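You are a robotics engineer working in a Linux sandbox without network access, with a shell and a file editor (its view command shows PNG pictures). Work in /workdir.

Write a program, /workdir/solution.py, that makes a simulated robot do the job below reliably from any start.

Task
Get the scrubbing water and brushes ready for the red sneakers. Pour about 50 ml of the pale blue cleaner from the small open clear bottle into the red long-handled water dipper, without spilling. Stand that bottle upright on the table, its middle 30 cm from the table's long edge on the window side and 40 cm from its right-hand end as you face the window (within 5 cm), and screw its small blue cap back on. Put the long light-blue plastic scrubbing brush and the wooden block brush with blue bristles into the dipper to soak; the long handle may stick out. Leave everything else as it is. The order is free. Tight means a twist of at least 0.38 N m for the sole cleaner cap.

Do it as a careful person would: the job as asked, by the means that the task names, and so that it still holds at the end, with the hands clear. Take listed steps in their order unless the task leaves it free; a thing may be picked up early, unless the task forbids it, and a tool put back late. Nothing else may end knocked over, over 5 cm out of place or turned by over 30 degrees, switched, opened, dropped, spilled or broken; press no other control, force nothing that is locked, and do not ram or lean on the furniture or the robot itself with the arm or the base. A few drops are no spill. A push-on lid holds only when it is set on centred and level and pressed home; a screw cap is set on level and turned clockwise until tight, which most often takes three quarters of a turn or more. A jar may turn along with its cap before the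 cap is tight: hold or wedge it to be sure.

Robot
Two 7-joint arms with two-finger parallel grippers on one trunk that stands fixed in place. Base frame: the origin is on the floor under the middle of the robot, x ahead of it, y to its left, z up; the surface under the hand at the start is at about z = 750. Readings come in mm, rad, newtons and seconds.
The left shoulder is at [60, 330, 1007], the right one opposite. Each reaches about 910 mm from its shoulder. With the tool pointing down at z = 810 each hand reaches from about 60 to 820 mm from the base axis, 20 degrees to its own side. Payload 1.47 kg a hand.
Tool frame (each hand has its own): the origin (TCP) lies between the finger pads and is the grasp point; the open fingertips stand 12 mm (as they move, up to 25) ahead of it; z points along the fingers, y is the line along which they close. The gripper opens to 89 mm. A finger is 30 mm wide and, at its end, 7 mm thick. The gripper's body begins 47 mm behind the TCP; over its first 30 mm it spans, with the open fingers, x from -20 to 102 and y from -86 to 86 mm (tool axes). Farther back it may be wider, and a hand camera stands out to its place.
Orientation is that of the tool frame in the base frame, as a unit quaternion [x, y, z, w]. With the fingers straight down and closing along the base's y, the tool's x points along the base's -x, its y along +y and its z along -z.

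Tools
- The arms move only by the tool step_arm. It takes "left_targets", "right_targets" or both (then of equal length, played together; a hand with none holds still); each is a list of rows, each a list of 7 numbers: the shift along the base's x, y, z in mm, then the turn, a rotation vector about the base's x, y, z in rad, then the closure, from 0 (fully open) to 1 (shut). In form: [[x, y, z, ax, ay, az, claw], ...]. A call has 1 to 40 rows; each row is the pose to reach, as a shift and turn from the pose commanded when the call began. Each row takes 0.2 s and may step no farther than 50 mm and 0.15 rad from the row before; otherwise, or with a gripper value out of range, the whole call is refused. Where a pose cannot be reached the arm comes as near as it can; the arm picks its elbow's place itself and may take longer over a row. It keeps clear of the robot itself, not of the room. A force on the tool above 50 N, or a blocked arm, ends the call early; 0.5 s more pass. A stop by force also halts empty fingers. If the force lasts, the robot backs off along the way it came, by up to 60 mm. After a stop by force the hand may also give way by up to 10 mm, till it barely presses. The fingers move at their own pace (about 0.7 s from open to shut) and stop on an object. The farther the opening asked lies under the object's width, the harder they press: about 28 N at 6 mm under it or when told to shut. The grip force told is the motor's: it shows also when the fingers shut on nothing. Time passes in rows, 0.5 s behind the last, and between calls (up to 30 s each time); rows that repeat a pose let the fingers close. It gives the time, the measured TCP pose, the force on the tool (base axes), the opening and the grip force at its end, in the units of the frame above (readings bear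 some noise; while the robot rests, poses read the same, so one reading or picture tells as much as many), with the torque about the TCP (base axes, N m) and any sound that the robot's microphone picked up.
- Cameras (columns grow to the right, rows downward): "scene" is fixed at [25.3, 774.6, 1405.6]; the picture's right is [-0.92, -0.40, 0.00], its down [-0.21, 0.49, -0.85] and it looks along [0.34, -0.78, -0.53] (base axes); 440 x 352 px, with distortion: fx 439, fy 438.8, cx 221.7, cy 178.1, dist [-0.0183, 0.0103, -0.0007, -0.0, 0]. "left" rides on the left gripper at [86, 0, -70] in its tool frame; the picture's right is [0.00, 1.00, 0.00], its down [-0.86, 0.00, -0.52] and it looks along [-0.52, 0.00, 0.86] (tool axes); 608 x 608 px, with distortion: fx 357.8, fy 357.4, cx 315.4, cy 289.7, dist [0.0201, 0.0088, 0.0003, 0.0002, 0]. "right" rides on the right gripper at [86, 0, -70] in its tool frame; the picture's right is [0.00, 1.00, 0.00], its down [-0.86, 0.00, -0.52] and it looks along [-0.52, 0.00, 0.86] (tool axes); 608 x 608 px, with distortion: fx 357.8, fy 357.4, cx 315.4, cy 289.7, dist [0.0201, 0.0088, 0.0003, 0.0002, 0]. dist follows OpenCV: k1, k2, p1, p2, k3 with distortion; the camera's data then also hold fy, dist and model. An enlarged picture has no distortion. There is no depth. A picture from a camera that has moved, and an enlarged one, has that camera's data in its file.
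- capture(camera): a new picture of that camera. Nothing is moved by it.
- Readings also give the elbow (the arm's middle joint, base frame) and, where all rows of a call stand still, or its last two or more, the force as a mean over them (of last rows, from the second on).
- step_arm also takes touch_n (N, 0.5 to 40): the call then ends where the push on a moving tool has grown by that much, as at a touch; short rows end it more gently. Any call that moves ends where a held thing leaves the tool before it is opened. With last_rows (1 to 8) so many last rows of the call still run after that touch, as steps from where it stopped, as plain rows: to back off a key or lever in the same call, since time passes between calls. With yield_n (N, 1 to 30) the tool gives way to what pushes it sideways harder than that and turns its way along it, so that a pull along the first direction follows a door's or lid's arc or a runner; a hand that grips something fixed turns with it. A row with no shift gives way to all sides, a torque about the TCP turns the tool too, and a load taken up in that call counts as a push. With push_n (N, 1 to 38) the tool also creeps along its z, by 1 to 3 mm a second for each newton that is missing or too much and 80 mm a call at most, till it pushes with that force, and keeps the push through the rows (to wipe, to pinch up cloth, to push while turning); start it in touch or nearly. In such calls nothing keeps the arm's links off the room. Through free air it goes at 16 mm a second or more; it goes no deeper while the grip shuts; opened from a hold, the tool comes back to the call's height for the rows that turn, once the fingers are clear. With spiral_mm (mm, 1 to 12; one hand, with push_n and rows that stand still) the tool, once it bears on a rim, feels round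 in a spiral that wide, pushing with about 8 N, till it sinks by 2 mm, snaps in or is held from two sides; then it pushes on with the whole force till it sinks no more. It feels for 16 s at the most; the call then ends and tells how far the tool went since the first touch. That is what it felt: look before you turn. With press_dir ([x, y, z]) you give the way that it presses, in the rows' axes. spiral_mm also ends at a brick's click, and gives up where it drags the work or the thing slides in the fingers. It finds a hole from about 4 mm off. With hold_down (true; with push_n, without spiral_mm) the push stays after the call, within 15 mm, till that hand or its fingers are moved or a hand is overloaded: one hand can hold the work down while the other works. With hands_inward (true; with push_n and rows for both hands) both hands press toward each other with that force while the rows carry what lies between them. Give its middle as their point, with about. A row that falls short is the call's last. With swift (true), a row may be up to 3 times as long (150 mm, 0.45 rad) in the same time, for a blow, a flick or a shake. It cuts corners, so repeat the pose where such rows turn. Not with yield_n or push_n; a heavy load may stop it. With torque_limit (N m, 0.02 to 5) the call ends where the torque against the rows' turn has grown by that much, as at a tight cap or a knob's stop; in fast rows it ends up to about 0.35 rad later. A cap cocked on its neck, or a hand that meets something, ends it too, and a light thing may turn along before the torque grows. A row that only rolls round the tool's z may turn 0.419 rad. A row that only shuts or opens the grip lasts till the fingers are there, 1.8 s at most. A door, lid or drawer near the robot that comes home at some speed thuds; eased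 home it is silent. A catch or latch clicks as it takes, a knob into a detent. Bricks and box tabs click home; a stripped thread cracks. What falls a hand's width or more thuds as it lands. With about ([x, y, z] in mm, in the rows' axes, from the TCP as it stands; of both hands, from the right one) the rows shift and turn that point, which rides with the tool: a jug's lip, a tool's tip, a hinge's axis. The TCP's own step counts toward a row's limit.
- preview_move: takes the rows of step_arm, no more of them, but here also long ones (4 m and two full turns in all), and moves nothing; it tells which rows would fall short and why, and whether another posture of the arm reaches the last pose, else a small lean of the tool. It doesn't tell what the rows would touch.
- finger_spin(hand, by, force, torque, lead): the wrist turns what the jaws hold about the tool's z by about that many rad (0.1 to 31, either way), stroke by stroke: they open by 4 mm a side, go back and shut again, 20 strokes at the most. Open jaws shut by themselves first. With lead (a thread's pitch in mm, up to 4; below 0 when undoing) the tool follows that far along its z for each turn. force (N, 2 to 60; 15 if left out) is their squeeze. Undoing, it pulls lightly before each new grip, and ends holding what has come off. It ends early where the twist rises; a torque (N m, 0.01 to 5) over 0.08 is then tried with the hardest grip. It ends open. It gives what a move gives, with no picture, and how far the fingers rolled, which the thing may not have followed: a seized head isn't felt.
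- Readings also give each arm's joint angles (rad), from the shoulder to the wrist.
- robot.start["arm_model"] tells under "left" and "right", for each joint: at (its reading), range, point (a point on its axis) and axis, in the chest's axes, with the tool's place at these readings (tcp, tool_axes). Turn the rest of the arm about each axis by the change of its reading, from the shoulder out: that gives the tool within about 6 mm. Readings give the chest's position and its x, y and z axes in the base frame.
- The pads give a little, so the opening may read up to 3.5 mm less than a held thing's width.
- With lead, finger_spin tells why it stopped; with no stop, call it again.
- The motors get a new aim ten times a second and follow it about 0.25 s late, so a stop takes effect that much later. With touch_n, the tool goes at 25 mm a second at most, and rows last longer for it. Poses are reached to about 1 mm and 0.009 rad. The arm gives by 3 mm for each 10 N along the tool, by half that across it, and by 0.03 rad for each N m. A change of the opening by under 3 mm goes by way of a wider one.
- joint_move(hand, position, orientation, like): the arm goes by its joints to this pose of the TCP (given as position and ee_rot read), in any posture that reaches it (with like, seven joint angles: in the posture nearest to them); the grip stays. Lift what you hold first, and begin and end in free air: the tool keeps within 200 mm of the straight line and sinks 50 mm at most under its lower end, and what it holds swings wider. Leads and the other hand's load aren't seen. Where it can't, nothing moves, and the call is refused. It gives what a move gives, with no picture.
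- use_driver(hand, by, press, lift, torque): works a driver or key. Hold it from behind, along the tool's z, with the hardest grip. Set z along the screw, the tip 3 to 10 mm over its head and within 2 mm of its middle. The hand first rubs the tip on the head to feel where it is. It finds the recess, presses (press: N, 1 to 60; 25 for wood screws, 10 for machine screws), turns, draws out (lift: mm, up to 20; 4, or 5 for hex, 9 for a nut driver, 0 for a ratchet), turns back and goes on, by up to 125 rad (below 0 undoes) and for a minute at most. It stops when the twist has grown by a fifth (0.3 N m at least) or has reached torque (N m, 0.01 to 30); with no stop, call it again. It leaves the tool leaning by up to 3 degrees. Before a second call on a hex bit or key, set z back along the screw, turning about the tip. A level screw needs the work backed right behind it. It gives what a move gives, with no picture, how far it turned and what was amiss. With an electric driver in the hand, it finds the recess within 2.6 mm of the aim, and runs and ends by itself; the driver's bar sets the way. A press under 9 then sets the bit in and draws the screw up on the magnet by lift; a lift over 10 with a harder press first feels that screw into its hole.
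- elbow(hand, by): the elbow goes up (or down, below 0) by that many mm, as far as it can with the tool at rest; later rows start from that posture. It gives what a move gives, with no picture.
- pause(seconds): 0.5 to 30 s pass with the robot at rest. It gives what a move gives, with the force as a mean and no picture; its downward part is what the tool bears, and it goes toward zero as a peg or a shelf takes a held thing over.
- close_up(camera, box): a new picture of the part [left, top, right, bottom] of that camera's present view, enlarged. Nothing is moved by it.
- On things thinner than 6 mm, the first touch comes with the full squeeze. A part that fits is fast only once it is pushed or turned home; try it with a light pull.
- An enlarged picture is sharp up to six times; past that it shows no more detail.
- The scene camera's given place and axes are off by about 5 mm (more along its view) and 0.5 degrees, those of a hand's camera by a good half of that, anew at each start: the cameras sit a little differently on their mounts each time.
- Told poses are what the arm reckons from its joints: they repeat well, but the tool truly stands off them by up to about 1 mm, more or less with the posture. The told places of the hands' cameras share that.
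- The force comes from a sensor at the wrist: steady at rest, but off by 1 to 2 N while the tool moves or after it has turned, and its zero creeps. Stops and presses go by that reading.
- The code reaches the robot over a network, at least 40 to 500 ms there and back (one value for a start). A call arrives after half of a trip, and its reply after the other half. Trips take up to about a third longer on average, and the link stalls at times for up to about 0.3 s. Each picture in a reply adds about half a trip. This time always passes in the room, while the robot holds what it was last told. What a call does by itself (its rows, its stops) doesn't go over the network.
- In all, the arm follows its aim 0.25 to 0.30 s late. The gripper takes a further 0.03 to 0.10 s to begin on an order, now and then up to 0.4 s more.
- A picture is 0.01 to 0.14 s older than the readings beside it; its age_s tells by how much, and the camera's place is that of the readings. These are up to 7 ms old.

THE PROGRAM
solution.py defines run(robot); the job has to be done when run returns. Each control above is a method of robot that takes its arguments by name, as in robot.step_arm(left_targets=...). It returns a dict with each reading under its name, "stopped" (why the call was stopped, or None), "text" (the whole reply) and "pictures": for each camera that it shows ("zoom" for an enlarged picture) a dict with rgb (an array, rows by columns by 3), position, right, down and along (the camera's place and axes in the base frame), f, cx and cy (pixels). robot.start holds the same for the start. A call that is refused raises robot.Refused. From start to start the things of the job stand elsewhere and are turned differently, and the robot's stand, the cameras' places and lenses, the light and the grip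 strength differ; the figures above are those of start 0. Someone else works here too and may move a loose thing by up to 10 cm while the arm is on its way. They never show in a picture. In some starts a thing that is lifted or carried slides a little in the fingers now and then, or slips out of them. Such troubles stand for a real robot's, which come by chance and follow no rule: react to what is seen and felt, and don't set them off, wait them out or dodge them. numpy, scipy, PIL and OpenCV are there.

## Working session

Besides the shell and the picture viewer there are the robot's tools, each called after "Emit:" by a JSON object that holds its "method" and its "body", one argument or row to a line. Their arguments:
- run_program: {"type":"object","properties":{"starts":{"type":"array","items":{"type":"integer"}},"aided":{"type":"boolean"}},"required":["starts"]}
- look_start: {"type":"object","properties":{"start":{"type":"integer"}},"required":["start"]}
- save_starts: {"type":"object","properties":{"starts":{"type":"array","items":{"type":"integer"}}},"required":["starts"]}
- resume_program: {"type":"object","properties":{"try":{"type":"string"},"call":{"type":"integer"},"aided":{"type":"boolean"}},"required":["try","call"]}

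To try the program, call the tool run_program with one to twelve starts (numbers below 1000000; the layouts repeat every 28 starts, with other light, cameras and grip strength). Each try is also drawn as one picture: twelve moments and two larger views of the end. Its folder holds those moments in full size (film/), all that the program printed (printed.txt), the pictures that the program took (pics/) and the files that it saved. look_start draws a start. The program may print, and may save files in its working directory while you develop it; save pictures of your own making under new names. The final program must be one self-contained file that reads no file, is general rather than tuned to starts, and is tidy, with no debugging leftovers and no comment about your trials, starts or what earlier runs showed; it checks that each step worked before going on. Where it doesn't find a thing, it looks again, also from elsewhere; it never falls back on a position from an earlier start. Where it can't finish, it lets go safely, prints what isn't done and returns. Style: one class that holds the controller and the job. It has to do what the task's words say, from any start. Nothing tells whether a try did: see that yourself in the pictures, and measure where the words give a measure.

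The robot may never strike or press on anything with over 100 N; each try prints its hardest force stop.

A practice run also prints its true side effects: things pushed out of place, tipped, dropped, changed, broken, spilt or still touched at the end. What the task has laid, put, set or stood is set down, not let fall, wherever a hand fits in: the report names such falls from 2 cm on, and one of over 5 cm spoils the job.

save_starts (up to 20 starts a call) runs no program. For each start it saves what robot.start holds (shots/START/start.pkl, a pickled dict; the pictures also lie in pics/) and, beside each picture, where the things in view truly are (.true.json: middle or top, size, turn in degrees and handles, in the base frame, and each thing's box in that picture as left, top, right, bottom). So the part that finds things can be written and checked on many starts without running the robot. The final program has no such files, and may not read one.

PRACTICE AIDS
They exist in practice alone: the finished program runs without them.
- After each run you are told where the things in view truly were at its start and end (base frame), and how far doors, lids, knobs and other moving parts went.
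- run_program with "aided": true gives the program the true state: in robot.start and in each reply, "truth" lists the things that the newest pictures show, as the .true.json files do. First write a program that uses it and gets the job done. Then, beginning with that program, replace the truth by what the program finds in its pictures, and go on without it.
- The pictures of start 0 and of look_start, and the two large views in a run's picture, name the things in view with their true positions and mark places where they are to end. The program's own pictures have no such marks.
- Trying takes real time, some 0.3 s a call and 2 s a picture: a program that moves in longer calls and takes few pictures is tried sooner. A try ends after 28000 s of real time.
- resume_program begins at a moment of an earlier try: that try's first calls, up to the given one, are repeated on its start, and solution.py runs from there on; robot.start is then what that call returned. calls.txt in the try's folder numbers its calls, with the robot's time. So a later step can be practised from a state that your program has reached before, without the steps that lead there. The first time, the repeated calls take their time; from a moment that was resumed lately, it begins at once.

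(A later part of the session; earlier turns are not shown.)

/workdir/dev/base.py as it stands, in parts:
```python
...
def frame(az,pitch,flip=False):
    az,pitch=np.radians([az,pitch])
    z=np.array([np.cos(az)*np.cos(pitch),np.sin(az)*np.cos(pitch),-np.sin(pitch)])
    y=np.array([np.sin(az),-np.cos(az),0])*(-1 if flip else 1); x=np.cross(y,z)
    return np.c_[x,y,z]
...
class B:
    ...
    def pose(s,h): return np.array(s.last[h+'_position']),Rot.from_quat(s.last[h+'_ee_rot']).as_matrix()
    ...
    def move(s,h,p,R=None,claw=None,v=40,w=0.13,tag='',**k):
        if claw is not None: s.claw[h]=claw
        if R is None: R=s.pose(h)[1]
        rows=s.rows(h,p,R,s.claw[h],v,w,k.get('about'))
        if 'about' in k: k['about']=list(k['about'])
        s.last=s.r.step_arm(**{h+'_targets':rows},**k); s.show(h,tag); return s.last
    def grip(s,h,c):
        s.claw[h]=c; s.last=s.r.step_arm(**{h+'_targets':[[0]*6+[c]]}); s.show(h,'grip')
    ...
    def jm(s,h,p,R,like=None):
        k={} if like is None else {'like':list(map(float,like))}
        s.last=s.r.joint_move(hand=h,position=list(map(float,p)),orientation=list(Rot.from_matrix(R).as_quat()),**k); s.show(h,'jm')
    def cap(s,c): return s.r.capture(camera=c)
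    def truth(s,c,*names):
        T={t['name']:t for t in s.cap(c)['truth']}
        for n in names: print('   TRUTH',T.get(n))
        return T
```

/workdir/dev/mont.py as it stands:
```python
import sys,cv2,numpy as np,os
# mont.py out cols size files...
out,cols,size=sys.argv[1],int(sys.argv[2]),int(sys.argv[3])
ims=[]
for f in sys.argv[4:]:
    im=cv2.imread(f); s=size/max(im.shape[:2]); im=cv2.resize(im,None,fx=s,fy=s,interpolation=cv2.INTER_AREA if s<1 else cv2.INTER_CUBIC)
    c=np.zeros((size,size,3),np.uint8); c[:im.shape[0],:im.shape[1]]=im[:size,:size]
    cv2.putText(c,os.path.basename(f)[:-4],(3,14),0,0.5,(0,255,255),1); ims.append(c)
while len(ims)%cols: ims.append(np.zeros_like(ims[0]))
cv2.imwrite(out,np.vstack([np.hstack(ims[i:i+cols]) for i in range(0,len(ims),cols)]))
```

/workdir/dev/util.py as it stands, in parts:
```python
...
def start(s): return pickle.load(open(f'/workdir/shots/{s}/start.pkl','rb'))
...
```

```bash
cd /workdir/runs/; ls -la --time-style=full-iso 008_*/printed.txt 008_*/film.png; for s in 3 12; do sed "s/'size': [^]]*\], //; s/'name': //" 008_start$s/printed.txt | cut -c1-165 | sed -n '4,23p'; done; python3 /workdir/dev/mont.py /workdir/dev/v.png 5 380 $(ls 008_start3/pics/*.png | grep -v 000_ ) $(ls 008_start12/pics/*.png | tail -4)
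```

```text
-rw-r--r-- 1 agent agent 1282642 1970-01-01 00:00:00.000000000 +0000 008_start12/film.png
-rw-r--r-- 1 agent agent    6231 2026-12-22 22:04:14.992215957 +0000 008_start12/printed.txt
-rw-r--r-- 1 agent agent 1254495 1970-01-01 00:00:00.000000000 +0000 008_start3/film.png
-rw-r--r-- 1 agent agent    6200 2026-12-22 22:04:55.752217906 +0000 008_start3/printed.txt
jm t 13.8 left [560.2, 149.9, 1150.0] F [-0.2, 0.5, 1.4] T [-0.01, 0.07, -0.03] w 88.8 0.0 q [0.054, -0.201, 0.328, 1.92, -0.173, 0.915, 0.463]   []
 t 16.5 left [328.9, 30.3, 1149.6] F [0.0, 0.8, 1.2] T [-0.05, 0.07, -0.04] w 88.8 0.0 q [0.243, -0.634, 0.592, 2.142, -0.047, 1.157, 0.819]   []
 t 20.4 left [245.6, 169.6, 1000.0] F [0.0, 0.1, 1.5] T [0.03, -0.01, 0.0] w 57.9 0.0 q [-0.002, -0.976, 0.494, 2.592, 0.41, 1.475, 1.824]   []
   TRUTH {'blue-bristled block brush', 'centre': [245.0, 170.0, 771.0], 'yaw': -90.0, 'tilt': 0, 'foot_top_z': [750.0, 793.0]}
 t 22.6 left [244.8, 170.8, 850.7] F [0.1, -0.1, 1.5] T [0.06, 0.02, 0.0] w 57.9 0.0 q [0.056, -0.822, 0.747, 2.929, 0.635, 0.988, 1.801]   []
 t 25.1 left [245.7, 169.5, 782.8] F [-0.1, 0.0, 1.5] T [0.04, -0.02, 0.01] w 57.9 0.1 q [0.089, -0.463, 0.817, 3.002, 0.646, 0.567, 1.852]   []
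grip t 27.0 left [245.7, 169.2, 782.8] F [0.3, 0.1, 1.3] T [0.01, 0.01, 0.03] w 33.9 27.2 q [0.098, -0.464, 0.808, 3.005, 0.658, 0.562, 1.841]   []
 t 28.9 left [244.4, 170.4, 979.4] F [0.0, 0.1, 0.6] T [0.03, -0.02, 0.01] w 33.9 27.4 q [0.086, -0.951, 0.473, 2.655, 0.38, 1.4, 1.874]   []
   TRUTH {'blue-bristled block brush', 'centre': [244.0, 170.0, 969.0], 'yaw': -90.0, 'tilt': 1, 'foot_top_z': [947.0, 991.0]}
 t 31.7 left [354.8, 69.2, 950.7] F [0.2, 0.7, 1.0] T [-0.06, 0.02, 0.02] w 33.9 27.7 q [0.021, -0.323, 0.738, 2.346, 0.052, 1.03, 1.492]   []
 t 33.3 left [353.8, 70.2, 859.7] F [-0.2, 0.3, 1.0] T [-0.02, -0.01, 0.0] w 33.9 27.6 q [-0.044, -0.131, 0.841, 2.484, -0.113, 0.749, 1.662]   []
 t 35.8 left [353.6, 70.4, 828.8] F [0.0, -0.3, 0.2] T [0.03, 0.0, 0.01] w 33.9 27.8 q [-0.07, -0.021, 0.86, 2.506, -0.257, 0.667, 1.78] STOP stopped in row 8 (left 
   TRUTH {'blue-bristled block brush', 'centre': [355.0, 72.0, 818.0], 'yaw': -135.0, 'tilt': 10, 'foot_top_z': [787.0, 849.0]}
   TRUTH {'red water dipper', 'centre': [318.0, 10.0, 812.0], 'yaw': -125.0, 'tilt': 0, 'foot_top_z': [750.0, 874.0], 'handles': [[274.0, -52.0, 865.0]]}
grip t 37.7 left [353.7, 70.4, 829.2] F [0.0, 0.0, -0.1] T [0.02, 0.01, 0.02] w 43.2 0.0 q [-0.07, -0.021, 0.86, 2.505, -0.255, 0.672, 1.778]   []
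 t 39.9 left [353.7, 70.6, 949.5] F [0.1, 0.2, -0.2] T [-0.02, 0.02, 0.0] w 43.2 0.1 q [0.026, -0.332, 0.733, 2.356, 0.054, 1.021, 1.492]   []
   TRUTH {'blue-bristled block brush', 'centre': [348.0, 75.0, 815.0], 'yaw': -135.0, 'tilt': 94, 'foot_top_z': [797.0, 834.0]}
   TRUTH {'red water dipper', 'centre': [316.0, 11.0, 812.0], 'yaw': -125.0, 'tilt': 0, 'foot_top_z': [750.0, 874.0], 'handles': [[272.0, -51.0, 865.0]]}
 t 42.1 left [328.9, 220.3, 979.7] F [-0.5, -0.1, -0.5] T [0.02, -0.06, -0.02] w 44.1 0.0 q [-0.044, -0.716, 0.571, 2.56, 0.019, 1.225, 1.602]   []
   TRUTH {'blue scrubbing brush', 'centre': [339.0, 247.0, 765.0], 'yaw': -111.0, 'tilt': 0, 'foot_top_z': [750.0, 780.0]}
jm t 14.3 left [559.7, 150.1, 1150.5] F [0.2, -0.1, -0.1] T [-0.01, 0.0, -0.01] w 88.7 0.2 q [-0.028, -0.211, 0.401, 1.925, -0.145, 0.909, 0.443]   []
 t 17.4 left [329.6, 30.0, 1149.8] F [0.2, 0.2, 0.2] T [-0.04, 0.03, -0.02] w 88.7 0.0 q [0.127, -0.681, 0.658, 2.14, 0.038, 1.157, 0.745]   []
 t 21.4 left [295.4, 70.3, 1000.1] F [0.0, 0.0, 0.0] T [-0.02, 0.0, -0.01] w 58.0 0.1 q [-0.227, -0.698, 0.838, 2.328, 0.513, 1.358, 1.932]   []
   TRUTH {'blue-bristled block brush', 'centre': [295.0, 70.0, 771.0], 'yaw': -90.0, 'tilt': 0, 'foot_top_z': [750.0, 793.0]}
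 t 23.8 left [294.6, 69.4, 849.3] F [0.3, 0.0, 0.0] T [0.0, 0.05, -0.01] w 58.0 0.0 q [-0.339, -0.506, 1.189, 2.594, 0.637, 0.864, 1.922]   []
 t 26.0 left [295.8, 69.9, 800.5] F [0.1, 0.0, -0.2] T [-0.01, 0.01, -0.01] w 58.0 0.0 q [-0.545, -0.356, 1.452, 2.637, 0.613, 0.641, 1.958]   []
grip t 27.5 left [295.9, 70.1, 800.3] F [0.7, 0.2, 0.1] T [-0.07, 0.05, 0.0] w 27.5 27.9 q [-0.541, -0.356, 1.45, 2.641, 0.614, 0.637, 1.957]   []
 t 29.3 left [294.4, 70.9, 979.3] F [0.3, 0.3, -0.8] T [-0.05, 0.03, -0.01] w 27.5 27.7 q [-0.204, -0.688, 0.857, 2.382, 0.522, 1.292, 1.937]   []
   TRUTH {'blue-bristled block brush', 'centre': [294.0, 70.0, 950.0], 'yaw': -90.0, 'tilt': 0, 'foot_top_z': [929.0, 972.0]}
 t 32.3 left [404.0, -31.1, 951.3] F [0.2, -0.1, -0.6] T [-0.01, 0.02, 0.0] w 27.5 28.1 q [-1.138, -0.305, 1.915, 1.95, 0.131, 1.087, 1.513]   []
 t 34.1 left [404.3, -29.1, 858.7] F [0.1, 0.4, -0.7] T [-0.06, 0.02, 0.0] w 27.5 27.6 q [-1.276, -0.464, 2.072, 2.066, 0.298, 0.876, 1.431]   []
 t 36.9 left [403.6, -30.6, 822.1] F [-0.3, -1.2, 1.5] T [-0.08, -0.01, -0.05] w 27.5 28.6 q [-1.33, -0.541, 2.142, 2.087, 0.387, 0.799, 1.386] STOP stopped in row 1
   TRUTH {'blue-bristled block brush', 'centre': [406.0, -28.0, 793.0], 'yaw': -135.0, 'tilt': 10, 'foot_top_z': [762.0, 824.0]}
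   TRUTH {'red water dipper', 'centre': [368.0, -91.0, 812.0], 'yaw': -125.0, 'tilt': 0, 'foot_top_z': [750.0, 874.0], 'handles': [[325.0, -153.0, 865.0]]}
grip t 38.7 left [404.6, -29.7, 821.6] F [2.0, -0.9, -0.2] T [0.02, 0.11, -0.01] w 42.3 0.0 q [-1.332, -0.545, 2.142, 2.086, 0.389, 0.803, 1.384]   []
 t 41.0 left [403.9, -30.2, 949.8] F [-0.3, -0.1, -0.4] T [0.0, -0.03, -0.02] w 42.3 0.1 q [-1.107, -0.335, 1.873, 1.953, 0.164, 1.087, 1.494]   []
   TRUTH {'blue-bristled block brush', 'centre': [413.0, -41.0, 815.0], 'yaw': -132.0, 'tilt': 101, 'foot_top_z': [794.0, 836.0]}
   TRUTH {'red water dipper', 'centre': [364.0, -88.0, 812.0], 'yaw': -125.0, 'tilt': 0, 'foot_top_z': [750.0, 874.0], 'handles': [[320.0, -149.0, 865.0]]}
 t 43.2 left [377.9, 120.9, 979.9] F [-0.3, 0.2, 0.1] T [-0.02, -0.01, -0.02] w 44.4 0.1 q [-0.426, -0.482, 1.047, 2.246, 0.075, 1.218, 1.726]   []
   TRUTH {'blue scrubbing brush', 'centre': [389.0, 147.0, 765.0], 'yaw': -111.0, 'tilt': 0, 'foot_top_z': [750.0, 780.0]}
```

View /workdir/dev/v.png

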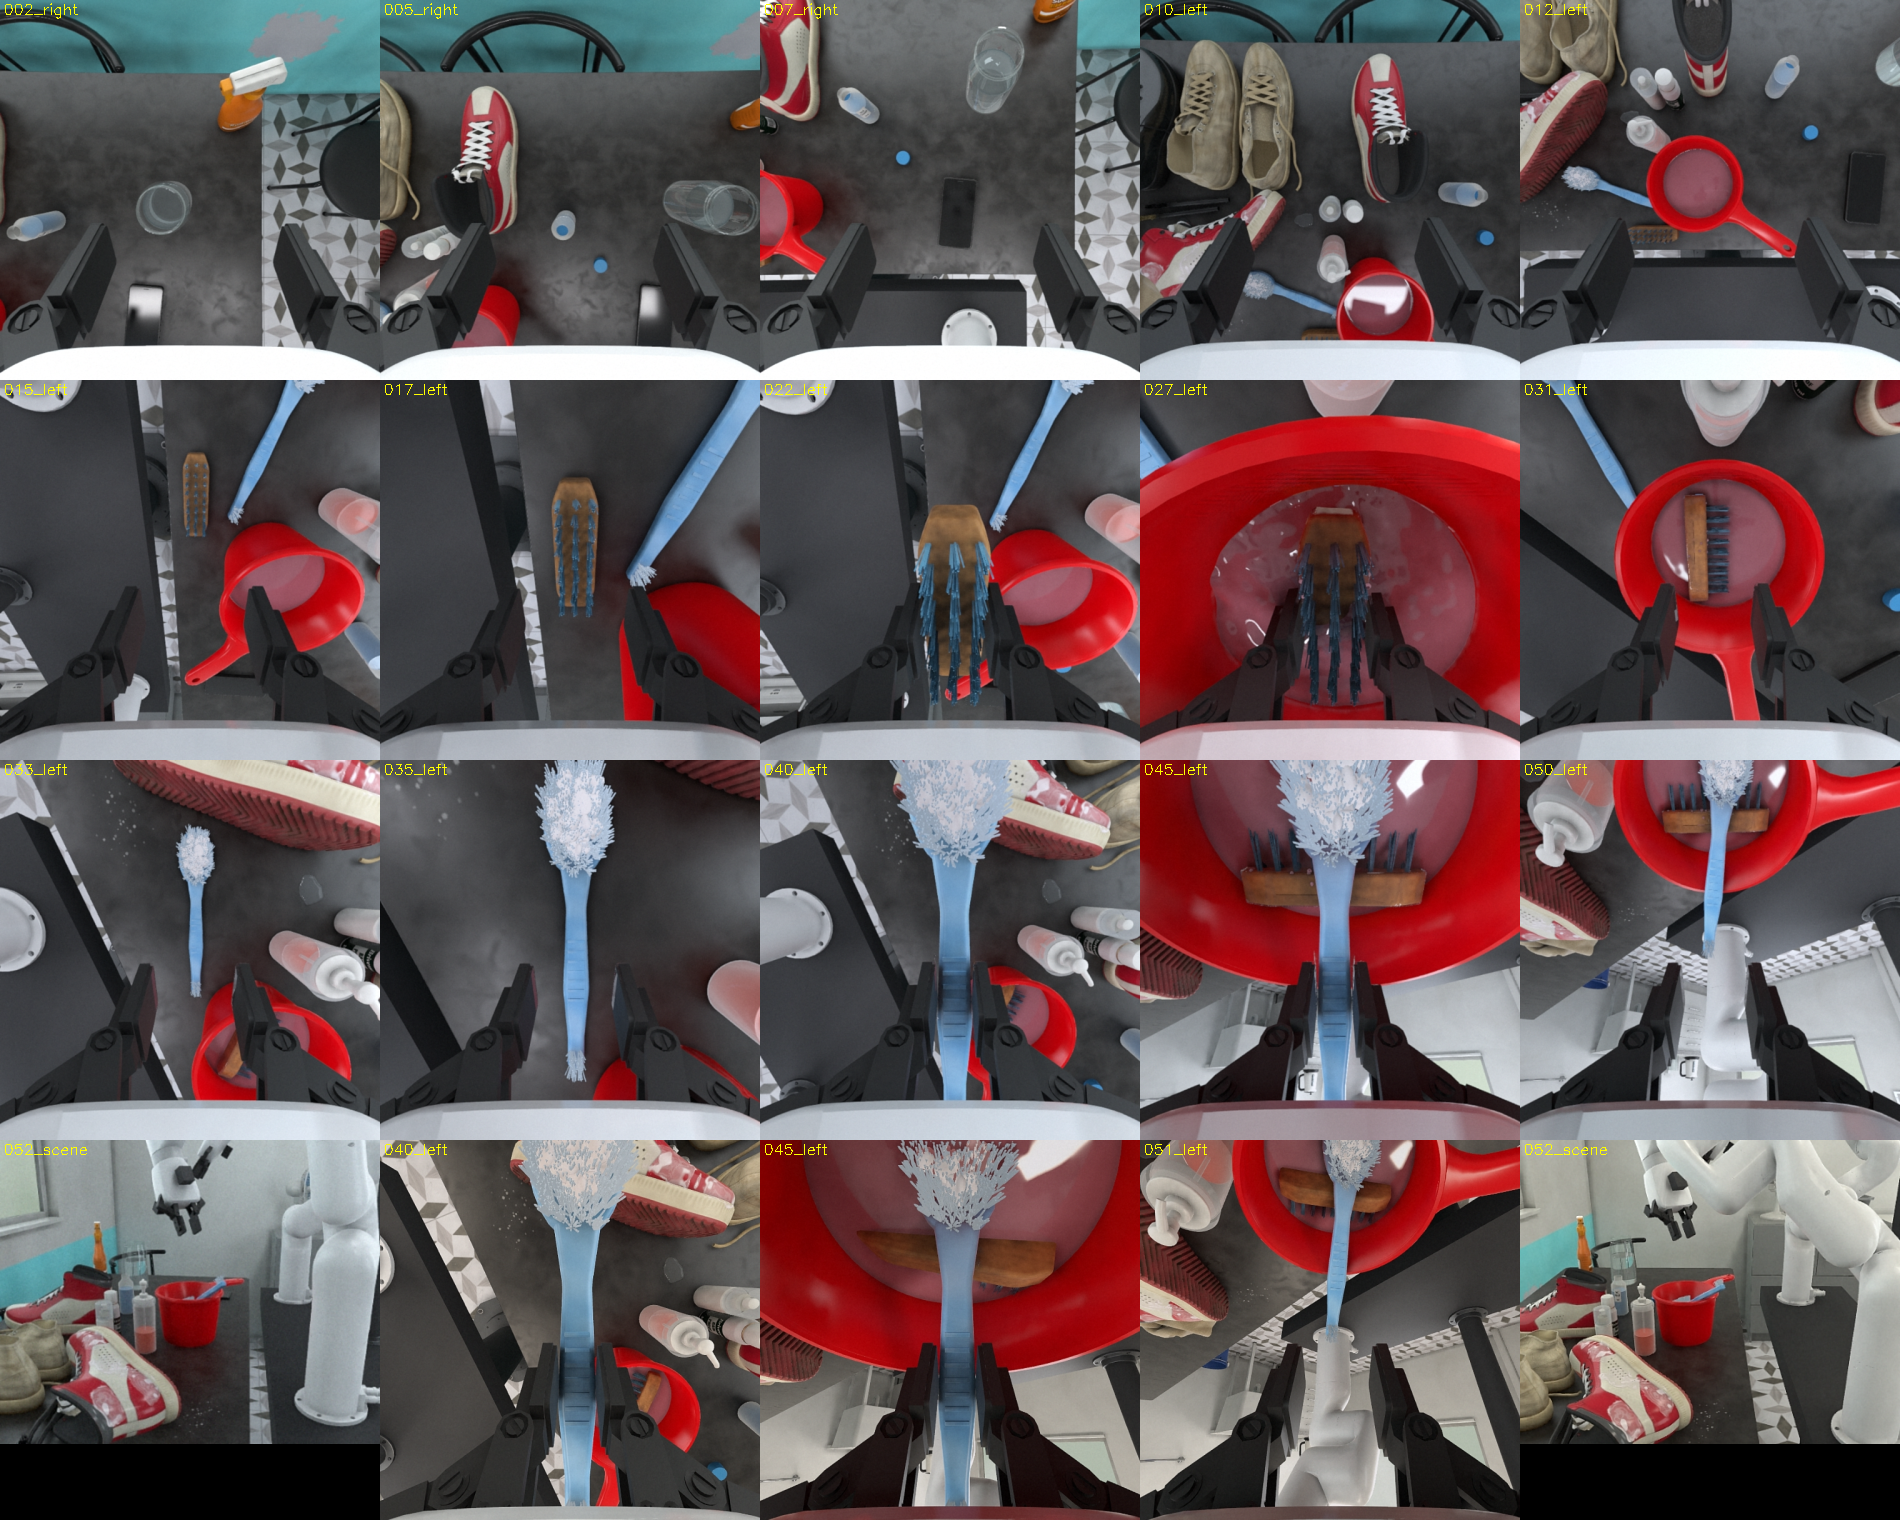

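```bash
cd /workdir && head -12 runs/008_start12/calls.txt | tail -4; cat dev/base.py > solution.py; cat >> solution.py <<'E'
def run(robot):
    b=B(robot)
    T={t['name']:t for t in robot.start['truth']}
    o=np.array(T['red water dipper']['centre'])-[368,-41,812]
    C=np.array([404,20,750.])+o
    K=np.array([295,120,750.])+o
    steep=o[1]>0
    u=np.array([np.cos(np.radians(69)),np.sin(np.radians(69)),0]); Lp=np.array([389,197,750.])+o
    lean=55 if steep else 68
    g=Lp-u*20; R=frame(69,lean); tcp=g+[0,0,1.5+15*np.cos(np.radians(lean))]-R[:,2]*24.5
    b.move('right',[450,-300,1150],frame(170,90))
    b.jm('left',tcp+[0,0,250],R,[-0.044, -0.716, 0.571, 2.56, 0.019, 1.225, 1.602])
    b.move('left',tcp+[0,0,50],R,claw=0.5)
    b.move('left',tcp,R,v=12)
    b.grip('left',1)
    b.move('left',tcp+[0,0,270],R)
    tipl=R.T@(Lp+u*117-tcp)
    R2=frame(-45,lean+(62 if steep else 46)); u2=np.array([.707,-.707,0]); p=C+u2*(-5 if steep else 44)+[0,0,3]-R2@tipl
    b.move('left',p+[0,0,170],R2)
    b.cap('scene')
    b.move('left',p+[0,0,20],R2,v=25)
    b.move('left',p+[0,0,-8],R2,v=4,touch_n=2)
    b.truth('left','blue scrubbing brush')
    b.grip('left',0.6)
    b.move('left',b.pose('left')[0]-R2[:,2]*80+[0,0,90],R2,v=25)
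    b.last=robot.pause(seconds=2)
    b.truth('left','blue scrubbing brush','red water dipper')
    R=frame(90,90)
    b.move('left',K+[0,0,290],R,claw=0.35)
    b.move('left',K+[0,0,100],R)
    b.move('left',K+[0,0,33],R,v=15)
    b.grip('left',1)
    b.move('left',K+[0,0,290],R)
    R=frame(-45,85) if not steep else frame(45,85); d=np.array([.707,.707,0])*22 if not steep else u2*20
    b.move('left',C+d+[0,0,290],R)
    b.move('left',C+d+[0,0,120],R,v=25)
    b.move('left',C+d+[0,0,82],R,v=5,touch_n=2)
    b.truth('left','blue scrubbing brush','blue-bristled block brush')
    b.grip('left',0.52)
    b.move('left',C+d+[0,0,260],R,v=25)
    b.last=robot.pause(seconds=2)
    b.truth('left','blue scrubbing brush','blue-bristled block brush','red water dipper')
    b.cap('scene')
E
```

```text
9 17.4 s step_arm
10 17.8 s capture
11 21.4 s step_arm
12 21.8 s capture
```

Emit:
{"method": "run_program", "body": {
  "starts": [5,9],
  "aided": true
}}

```text
start 5: the program ran to its end; ended at 49 s after 29 calls; force stops 2, the hardest at 50 N; side effects: none; picture: runs/009_start5/film.png
truly, at the start (base frame, mm): sole cleaner bottle middle [632.0, -69.0, 808.0], turned 128.0 degrees; red water dipper middle [368.0, 9.0, 812.0], turned -125.0 degrees; right table top top [606.0, -330.0, 750.0], turned -90.0 degrees; blue scrubbing brush middle [389.0, 247.0, 765.0], turned -111.0 degrees; blue-bristled block brush middle [295.0, 170.0, 771.0], turned -90.0 degrees; soap pump middle [499.0, 152.0, 912.0], slid to -0.0 (shut 0.0, open 10.0); pump top middle [498.0, 156.0, 823.0], turned -90.0 degrees; soap pump bottle middle [498.0, 156.0, 813.0], turned -90.0 degrees; white spray cap middle [589.0, 118.0, 867.0], turned -102.0 degrees; white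 cleaner spray button middle [592.0, 161.0, 856.0], slid to -0.0 (shut 0.0, open 4.0); clear spray cap middle [592.0, 161.0, 848.0], turned -90.0 degrees; right red sneaker middle [535.0, 403.0, 801.0], turned -41.0 degrees; waterproofing spray can middle [589.0, 118.0, 805.0], turned -102.0 degrees; white cleaner spray middle [592.0, 161.0, 798.0], turned -90.0 degrees; phone middle [396.0, -302.0, 755.0], turned -95.0 degrees; sole cleaner cap middle [520.0, -180.0, 757.0], turned -90.0 degrees
truly, at the end (base frame, mm): sole cleaner bottle middle [632.0, -69.0, 808.0], turned 128.0 degrees; red water dipper middle [399.0, -13.0, 812.0], turned -122.0 degrees; right table top top [606.0, -330.0, 750.0], turned -90.0 degrees; blue scrubbing brush middle [401.0, 60.0, 864.0], turned 146.0 degrees; blue-bristled block brush middle [295.0, 170.0, 771.0], turned -90.0 degrees; soap pump middle [499.0, 152.0, 912.0], slid to -0.0 (shut 0.0, open 10.0); pump top middle [498.0, 156.0, 823.0], turned -90.0 degrees; white spray cap middle [589.0, 118.0, 867.0], turned -102.0 degrees; soap pump bottle middle [498.0, 156.0, 813.0], turned -90.0 degrees; white cleaner spray button middle [592.0, 161.0, 856.0], slid to -0.0 (shut 0.0, open 4.0); clear spray cap middle [592.0, 161.0, 848.0], turned -90.0 degrees; waterproofing spray can middle [589.0, 118.0, 805.0], turned -102.0 degrees; white cleaner spray middle [592.0, 161.0, 798.0], turned -90.0 degrees; sole cleaner cap middle [520.0, -180.0, 757.0], turned -90.0 degrees; right red sneaker middle [535.0, 403.0, 801.0], turned -41.0 degrees; left red sneaker middle [754.0, 56.0, 834.0], turned 5.0 degrees
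truly, parts that move: soap pump slides from 0 (shut) to 10 (open) mm: -0 at the start, -0 to -0 on the way, -0 at the end; white cleaner spray button slides from 0 (shut) to 4 (open) mm: -0 at the start, -0 to -0 on the way, -0 at the end
8, 1.696] STOP stopped in row 4 (left hand): the force on the tool passed its limit at 50 N (the readings are from after the stop); the commanded pose is now the measured one ['stops so far: 2, the hardest at 50 N']
grip t 36.2 left [300.9, 164.1, 851.8] F [0.3, 0.5, 0.0] T [-0.11, 0.08, 0.01] w 0.0 22.2 q [-0.077, -0.613, 0.733, 2.845, 0.609, 0.803, 1.7]   ['stops so far: 2, the hardest at 50 N']
 t 37.8 left [294.7, 170.2, 1039.9] F [0.4, 0.8, 0.3] T [-0.14, 0.09, 0.01] w 0.0 23.0 q [-0.122, -0.806, 0.497, 2.403, 0.353, 1.482, 1.773]   ['stops so far: 2, the hardest at 50 N']
 t 40.0 left [418.6, 55.0, 1040.1] F [0.5, 0.5, -0.6] T [-0.08, 0.05, 0.01] w 0.0 22.8 q [-0.124, -0.147, 0.771, 1.95, 0.012, 1.285, 1.419]   ['stops so far: 2, the hardest at 50 N']
 t 42.0 left [421.0, 54.6, 875.7] F [4.0, 0.4, 10.5] T [-0.12, 0.07, 0.02] w 0.0 22.9 q [-0.096, 0.086, 0.791, 2.253, -0.208, 0.822, 1.625]   ['stops so far: 2, the hardest at 50 N']
 t 43.1 left [421.3, 53.8, 875.0] F [0.3, -0.3, 1.1] T [0.0, 0.0, 0.01] w 0.0 22.3 q [-0.093, 0.086, 0.787, 2.257, -0.208, 0.815, 1.625] STOP stopped in row 2 (left hand): the force on the tool changed by as much as was asked; the commanded pose now lies on the row's line, as far along as the tool got ['stops so far: 2, the hardest at 50 N']
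   TRUTH {'name': 'blue scrubbing brush', 'centre': [411.0, 50.0, 851.0], 'size': [235.0, 49.0, 30.0], 'yaw': 153.0, 'tilt': 48, 'foot_top_z': [752.0, 950.0]}
   TRUTH {'name': 'blue-bristled block brush', 'centre': [295.0, 170.0, 771.0], 'size': [112.0, 34.0, 43.0], 'yaw': -90.0, 'tilt': 0, 'foot_top_z': [750.0, 793.0]}
grip t 44.5 left [421.8, 54.3, 876.3] F [1.6, -0.3, 2.6] T [0.0, 0.01, 0.0] w 42.8 0.0 q [-0.091, 0.087, 0.787, 2.251, -0.215, 0.822, 1.63]   ['stops so far: 2, the hardest at 50 N']
 t 46.3 left [417.2, 56.3, 1008.9] F [0.2, 0.0, -0.1] T [0.01, 0.04, 0.0] w 42.3 0.0 q [-0.093, -0.138, 0.744, 2.035, 0.014, 1.194, 1.426]   ['stops so far: 2, the hardest at 50 N']
   TRUTH {'name': 'blue scrubbing brush', 'centre': [401.0, 60.0, 864.0], 'size': [235.0, 49.0, 30.0], 'yaw': 146.0, 'tilt': 37, 'foot_top_z': [782.0, 946.0]}
   TRUTH {'name': 'blue-bristled block brush', 'centre': [295.0, 170.0, 771.0], 'size': [112.0, 34.0, 43.0], 'yaw': -90.0, 'tilt': 0, 'foot_top_z': [750.0, 793.0]}
   TRUTH {'name': 'red water dipper', 'centre': [399.0, -13.0, 812.0], 'size': [296.0, 153.0, 124.0], 'yaw': -122.0, 'tilt': 0, 'foot_top_z': [750.0, 874.0], 'handles': [[359.0, -77.0, 865.0]]}

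start 9: the program ran to its end; ended at 61 s after 29 calls; force stops 1, the hardest at 50 N; side effects: none; picture: runs/009_start9/film.png
truly, at the start (base frame, mm): sole cleaner bottle middle [555.0, -139.0, 808.0], turned -14.0 degrees; red water dipper middle [368.0, -41.0, 812.0], turned -125.0 degrees; right table top top [606.0, -380.0, 750.0], turned -90.0 degrees; blue scrubbing brush middle [389.0, 197.0, 765.0], turned -111.0 degrees; blue-bristled block brush middle [295.0, 120.0, 771.0], turned -90.0 degrees; soap pump middle [499.0, 102.0, 912.0], slid to -0.0 (shut 0.0, open 10.0); pump top middle [498.0, 106.0, 823.0], turned -90.0 degrees; white spray cap middle [589.0, 68.0, 867.0], turned -102.0 degrees; white cleaner spray button middle [592.0, 111.0, 856.0], slid to -0.0 (shut 0.0, open 4.0); soap pump bottle middle [498.0, 106.0, 813.0], turned -90.0 degrees; clear spray cap middle [592.0, 111.0, 848.0], turned -90.0 degrees; phone middle [396.0, -352.0, 755.0], turned -95.0 degrees; sole cleaner cap middle [520.0, -230.0, 757.0], turned -90.0 degrees; waterproofing spray can middle [589.0, 68.0, 805.0], turned -102.0 degrees; white cleaner spray middle [592.0, 111.0, 798.0], turned -90.0 degrees
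truly, at the end (base frame, mm): sole cleaner bottle middle [555.0, -139.0, 808.0], turned -14.0 degrees; red water dipper middle [411.0, -54.0, 812.0], turned -109.0 degrees; right table top top [606.0, -380.0, 750.0], turned -90.0 degrees; blue scrubbing brush middle [399.0, 14.0, 864.0], turned 170.0 degrees; blue-bristled block brush middle [295.0, 120.0, 771.0], turned -90.0 degrees; soap pump middle [499.0, 102.0, 912.0], slid to -0.0 (shut 0.0, open 10.0); pump top middle [498.0, 106.0, 823.0], turned -90.0 degrees; white spray cap middle [589.0, 68.0, 867.0], turned -102.0 degrees; soap pump bottle middle [498.0, 106.0, 813.0], turned -90.0 degrees; white cleaner spray button middle [592.0, 111.0, 856.0], slid to -0.0 (shut 0.0, open 4.0); clear spray cap middle [592.0, 111.0, 848.0], turned -90.0 degrees; waterproofing spray can middle [589.0, 68.0, 805.0], turned -102.0 degrees; white cleaner spray middle [592.0, 111.0, 798.0], turned -90.0 degrees; right red sneaker middle [535.0, 353.0, 801.0], turned -41.0 degrees; sole cleaner cap middle [520.0, -230.0, 757.0], turned -90.0 degrees; left red sneaker middle [754.0, 6.0, 834.0], turned 5.0 degrees
truly, parts that move: soap pump slides from 0 (shut) to 10 (open) mm: -0 at the start, -0 to -0 on the way, -0 at the end; white cleaner spray button slides from 0 (shut) to 4 (open) mm: -0 at the start, -0 to -0 on the way, -0 at the end
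.984] STOP stopped in row 4 (left hand): the force on the tool passed its limit at 50 N (the readings are from after the stop); the commanded pose is now the measured one ['stops so far: 1, the hardest at 50 N']
grip t 41.4 left [302.7, 113.3, 848.4] F [-0.1, 0.0, -0.6] T [-0.01, -0.01, 0.0] w 0.0 22.9 q [0.154, -0.401, 0.606, 2.765, 0.4, 0.681, 1.99]   ['stops so far: 1, the hardest at 50 N']
 t 43.2 left [294.7, 120.1, 1040.8] F [0.1, 0.4, -0.4] T [-0.07, 0.03, 0.0] w 0.0 22.8 q [0.127, -0.646, 0.452, 2.337, 0.269, 1.403, 2.018]   ['stops so far: 1, the hardest at 50 N']
 t 47.9 left [419.4, 35.4, 1039.3] F [0.2, 0.3, -0.1] T [-0.06, 0.02, -0.02] w 0.0 23.1 q [0.422, -0.124, 0.248, 1.988, 0.04, 1.185, -0.129]   ['stops so far: 1, the hardest at 50 N']
 t 50.1 left [420.0, 35.2, 870.3] F [0.6, -0.1, 0.9] T [-0.07, 0.01, 0.02] w 0.0 22.8 q [0.421, 0.065, 0.262, 2.292, -0.005, 0.7, -0.098]   ['stops so far: 1, the hardest at 50 N']
 t 52.8 left [419.9, 35.8, 835.2] F [0.4, 0.1, 0.4] T [0.01, -0.03, 0.01] w 0.0 22.8 q [0.428, 0.14, 0.257, 2.316, -0.049, 0.611, -0.065] STOP stopped in row 8 (left hand): the force on the tool changed by as much as was asked; the commanded pose now lies on the row's line, as far along as the tool got ['stops so far: 1, the hardest at 50 N']
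   TRUTH {'name': 'blue scrubbing brush', 'centre': [401.0, 19.0, 857.0], 'size': [235.0, 49.0, 30.0], 'yaw': 135.0, 'tilt': 51, 'foot_top_z': [755.0, 958.0]}
   TRUTH {'name': 'blue-bristled block brush', 'centre': [295.0, 120.0, 771.0], 'size': [112.0, 34.0, 43.0], 'yaw': -90.0, 'tilt': 0, 'foot_top_z': [750.0, 793.0]}
grip t 54.7 left [420.5, 35.6, 836.8] F [1.8, 0.3, 3.6] T [0.0, 0.11, 0.05] w 42.0 0.0 q [0.428, 0.136, 0.257, 2.32, -0.049, 0.606, -0.061]   ['stops so far: 1, the hardest at 50 N']
 t 57.1 left [418.2, 36.5, 1008.7] F [-0.6, 0.1, -0.2] T [-0.02, -0.1, -0.01] w 42.4 0.0 q [0.412, -0.115, 0.258, 2.063, 0.044, 1.105, -0.138]   ['stops so far: 1, the hardest at 50 N']
   TRUTH {'name': 'blue scrubbing brush', 'centre': [399.0, 14.0, 864.0], 'size': [235.0, 49.0, 30.0], 'yaw': 170.0, 'tilt': 36, 'foot_top_z': [782.0, 946.0]}
   TRUTH {'name': 'blue-bristled block brush', 'centre': [295.0, 120.0, 771.0], 'size': [112.0, 34.0, 43.0], 'yaw': -90.0, 'tilt': 0, 'foot_top_z': [750.0, 793.0]}
   TRUTH {'name': 'red water dipper', 'centre': [411.0, -54.0, 812.0], 'size': [296.0, 153.0, 124.0], 'yaw': -109.0, 'tilt': 0, 'foot_top_z': [750.0, 874.0], 'handles': [[387.0, -126.0, 865.0]]}
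```

```bash
cd /workdir/runs/; for s in 5 9; do sed "s/'size': [^]]*\], //; s/'name': //" 009_start$s/printed.txt | cut -c1-165 | sed -n '3,17p'; done; python3 /workdir/dev/mont.py /workdir/dev/v.png 4 400 $(ls 009_start5/pics/*.png | grep -v 000_ | sed -n '1,3p;5p') $(ls 009_start9/pics/*.png | grep -v 000_| sed -n '1,3p;5p')
```

```text
 t 8.9 left [376.6, 215.2, 830.4] F [-0.7, -1.0, -0.2] T [0.21, -0.17, -0.06] w 44.9 0.0 q [-0.649, -0.206, 1.316, 2.602, -0.525, 0.838, 2.251]   []
 t 10.5 left [376.9, 215.4, 779.3] F [0.0, 1.1, 0.0] T [0.01, -0.17, 0.02] w 44.9 0.0 q [-1.225, -0.332, 1.899, 2.62, -0.449, 0.646, 2.264]   []
grip t 11.8 left [376.9, 215.3, 779.9] F [-0.8, 0.4, 1.3] T [-0.12, -0.13, -0.03] w 21.6 27.6 q [-1.225, -0.333, 1.902, 2.616, -0.447, 0.653, 2.257]   []
 t 13.9 left [376.3, 215.8, 1049.9] F [0.4, -0.6, -1.4] T [0.24, -0.12, 0.02] w 21.6 28.5 q [-0.257, -0.606, 0.791, 2.285, -0.202, 1.36, 1.681]   []
 t 17.9 left [370.3, 103.9, 1070.8] F [0.2, -1.8, -1.8] T [0.41, -0.04, -0.1] w 21.6 27.8 q [0.113, 0.101, 0.59, 1.621, -0.093, 1.906, -0.08]   []
 t 20.1 left [368.6, 105.3, 920.8] F [0.4, -2.4, -0.5] T [0.32, -0.12, -0.09] w 21.6 27.7 q [0.122, 0.162, 0.571, 1.986, -0.122, 1.487, -0.038]   []
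 t 21.2 left [369.5, 104.8, 919.3] F [0.4, -0.6, -0.2] T [-0.01, 0.0, 0.0] w 21.6 28.1 q [0.124, 0.168, 0.569, 1.986, -0.124, 1.484, -0.037] STOP stopped in row 2 (l
   TRUTH {'blue scrubbing brush', 'centre': [371.0, 103.0, 883.0], 'yaw': 134.0, 'tilt': 62, 'foot_top_z': [772.0, 993.0]}
grip t 22.5 left [369.1, 105.0, 919.1] F [0.1, 0.1, -0.2] T [-0.01, 0.02, 0.01] w 35.5 0.1 q [0.127, 0.173, 0.569, 1.981, -0.129, 1.492, -0.03]   []
 t 24.5 left [394.5, 79.0, 1080.4] F [0.1, 0.0, -0.2] T [0.01, 0.03, -0.01] w 35.5 0.1 q [0.195, 0.25, 0.579, 1.424, -0.148, 1.977, -0.017]   []
   TRUTH {'blue scrubbing brush', 'centre': [385.0, 81.0, 864.0], 'yaw': 138.0, 'tilt': 37, 'foot_top_z': [781.0, 947.0]}
   TRUTH {'red water dipper', 'centre': [369.0, 3.0, 812.0], 'yaw': -128.0, 'tilt': 0, 'foot_top_z': [750.0, 874.0], 'handles': [[322.0, -57.0, 865.0]]}
 t 31.8 left [295.5, 170.8, 1040.0] F [0.4, 0.6, 0.0] T [-0.12, 0.08, 0.01] w 57.6 0.1 q [-0.136, -0.808, 0.506, 2.4, 0.356, 1.485, 1.768]   []
 t 33.6 left [295.4, 169.9, 859.5] F [-0.9, 1.5, 2.5] T [-0.27, -0.08, -0.01] w 57.6 0.1 q [-0.11, -0.628, 0.75, 2.803, 0.536, 0.904, 1.749] STOP stopped in row 5 (l
 t 34.9 left [300.9, 164.4, 850.8] F [1.0, 1.0, -0.2] T [-0.16, 0.17, 0.0] w 57.6 0.0 q [-0.073, -0.613, 0.731, 2.848, 0.614, 0.798, 1.696] STOP stopped in row 4 (le
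 t 9.6 left [378.1, 168.9, 829.2] F [-0.1, -0.3, 0.8] T [-0.02, -0.02, -0.01] w 44.0 0.0 q [0.021, -0.058, 0.627, 2.543, -0.468, 0.815, 2.203]   []
 t 11.4 left [378.5, 170.6, 780.2] F [0.0, -0.6, 1.7] T [-0.02, 0.03, 0.01] w 44.0 0.2 q [0.019, 0.117, 0.599, 2.546, -0.689, 0.726, 2.396]   []
grip t 12.9 left [378.5, 170.5, 780.2] F [-0.6, -0.5, 1.4] T [-0.01, -0.04, -0.02] w 22.0 27.7 q [0.019, 0.117, 0.599, 2.546, -0.689, 0.728, 2.398]   []
 t 15.2 left [379.2, 170.4, 1049.7] F [-0.7, -0.2, 0.9] T [-0.06, -0.08, -0.05] w 22.0 27.4 q [0.077, -0.405, 0.517, 2.176, -0.182, 1.4, 1.794]   []
 t 19.6 left [378.1, 45.2, 1049.2] F [0.2, 0.1, 1.8] T [-0.09, -0.08, 0.01] w 22.0 28.3 q [0.326, 0.209, 0.471, 1.543, -0.08, 1.827, 0.023]   []
 t 22.2 left [378.2, 45.2, 898.3] F [-0.5, -0.9, 2.0] T [0.03, -0.18, -0.06] w 22.0 28.4 q [0.332, 0.291, 0.452, 1.88, -0.126, 1.419, 0.051]   []
 t 24.2 left [378.7, 45.5, 884.2] F [1.3, -0.5, 1.0] T [-0.05, 0.04, 0.03] w 22.0 27.6 q [0.333, 0.311, 0.449, 1.897, -0.134, 1.384, 0.056] STOP stopped in row 6 (le
   TRUTH {'blue scrubbing brush', 'centre': [386.0, 39.0, 853.0], 'yaw': 134.0, 'tilt': 46, 'foot_top_z': [759.0, 948.0]}
grip t 25.8 left [378.7, 45.6, 884.2] F [0.7, -0.1, 0.3] T [0.0, 0.08, 0.02] w 35.6 0.1 q [0.333, 0.311, 0.449, 1.897, -0.134, 1.384, 0.056]   []
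 t 28.1 left [401.2, 22.4, 1047.0] F [0.4, 0.2, -0.1] T [-0.02, 0.05, 0.03] w 35.6 0.0 q [0.387, 0.349, 0.459, 1.37, -0.131, 1.881, 0.054]   []
   TRUTH {'blue scrubbing brush', 'centre': [381.0, 38.0, 863.0], 'yaw': 130.0, 'tilt': 37, 'foot_top_z': [780.0, 947.0]}
   TRUTH {'red water dipper', 'centre': [369.0, -41.0, 812.0], 'yaw': -125.0, 'tilt': 0, 'foot_top_z': [750.0, 874.0], 'handles': [[325.0, -103.0, 865.0]]}
 t 36.0 left [294.4, 119.4, 1040.0] F [0.5, 0.4, -0.7] T [-0.07, 0.06, 0.0] w 57.6 0.0 q [0.145, -0.639, 0.44, 2.337, 0.262, 1.4, 2.028]   []
 t 37.8 left [297.3, 118.1, 857.5] F [0.0, 2.2, 11.6] T [-0.64, -0.05, 0.03] w 58.0 0.2 q [0.14, -0.422, 0.609, 2.731, 0.356, 0.778, 2.025]   []
 t 39.8 left [302.5, 112.9, 848.5] F [1.0, -0.2, -1.0] T [0.03, 0.12, -0.01] w 57.6 0.1 q [0.159, -0.403, 0.602, 2.768, 0.407, 0.679, 1.984] STOP stopped in row 4 (l
```

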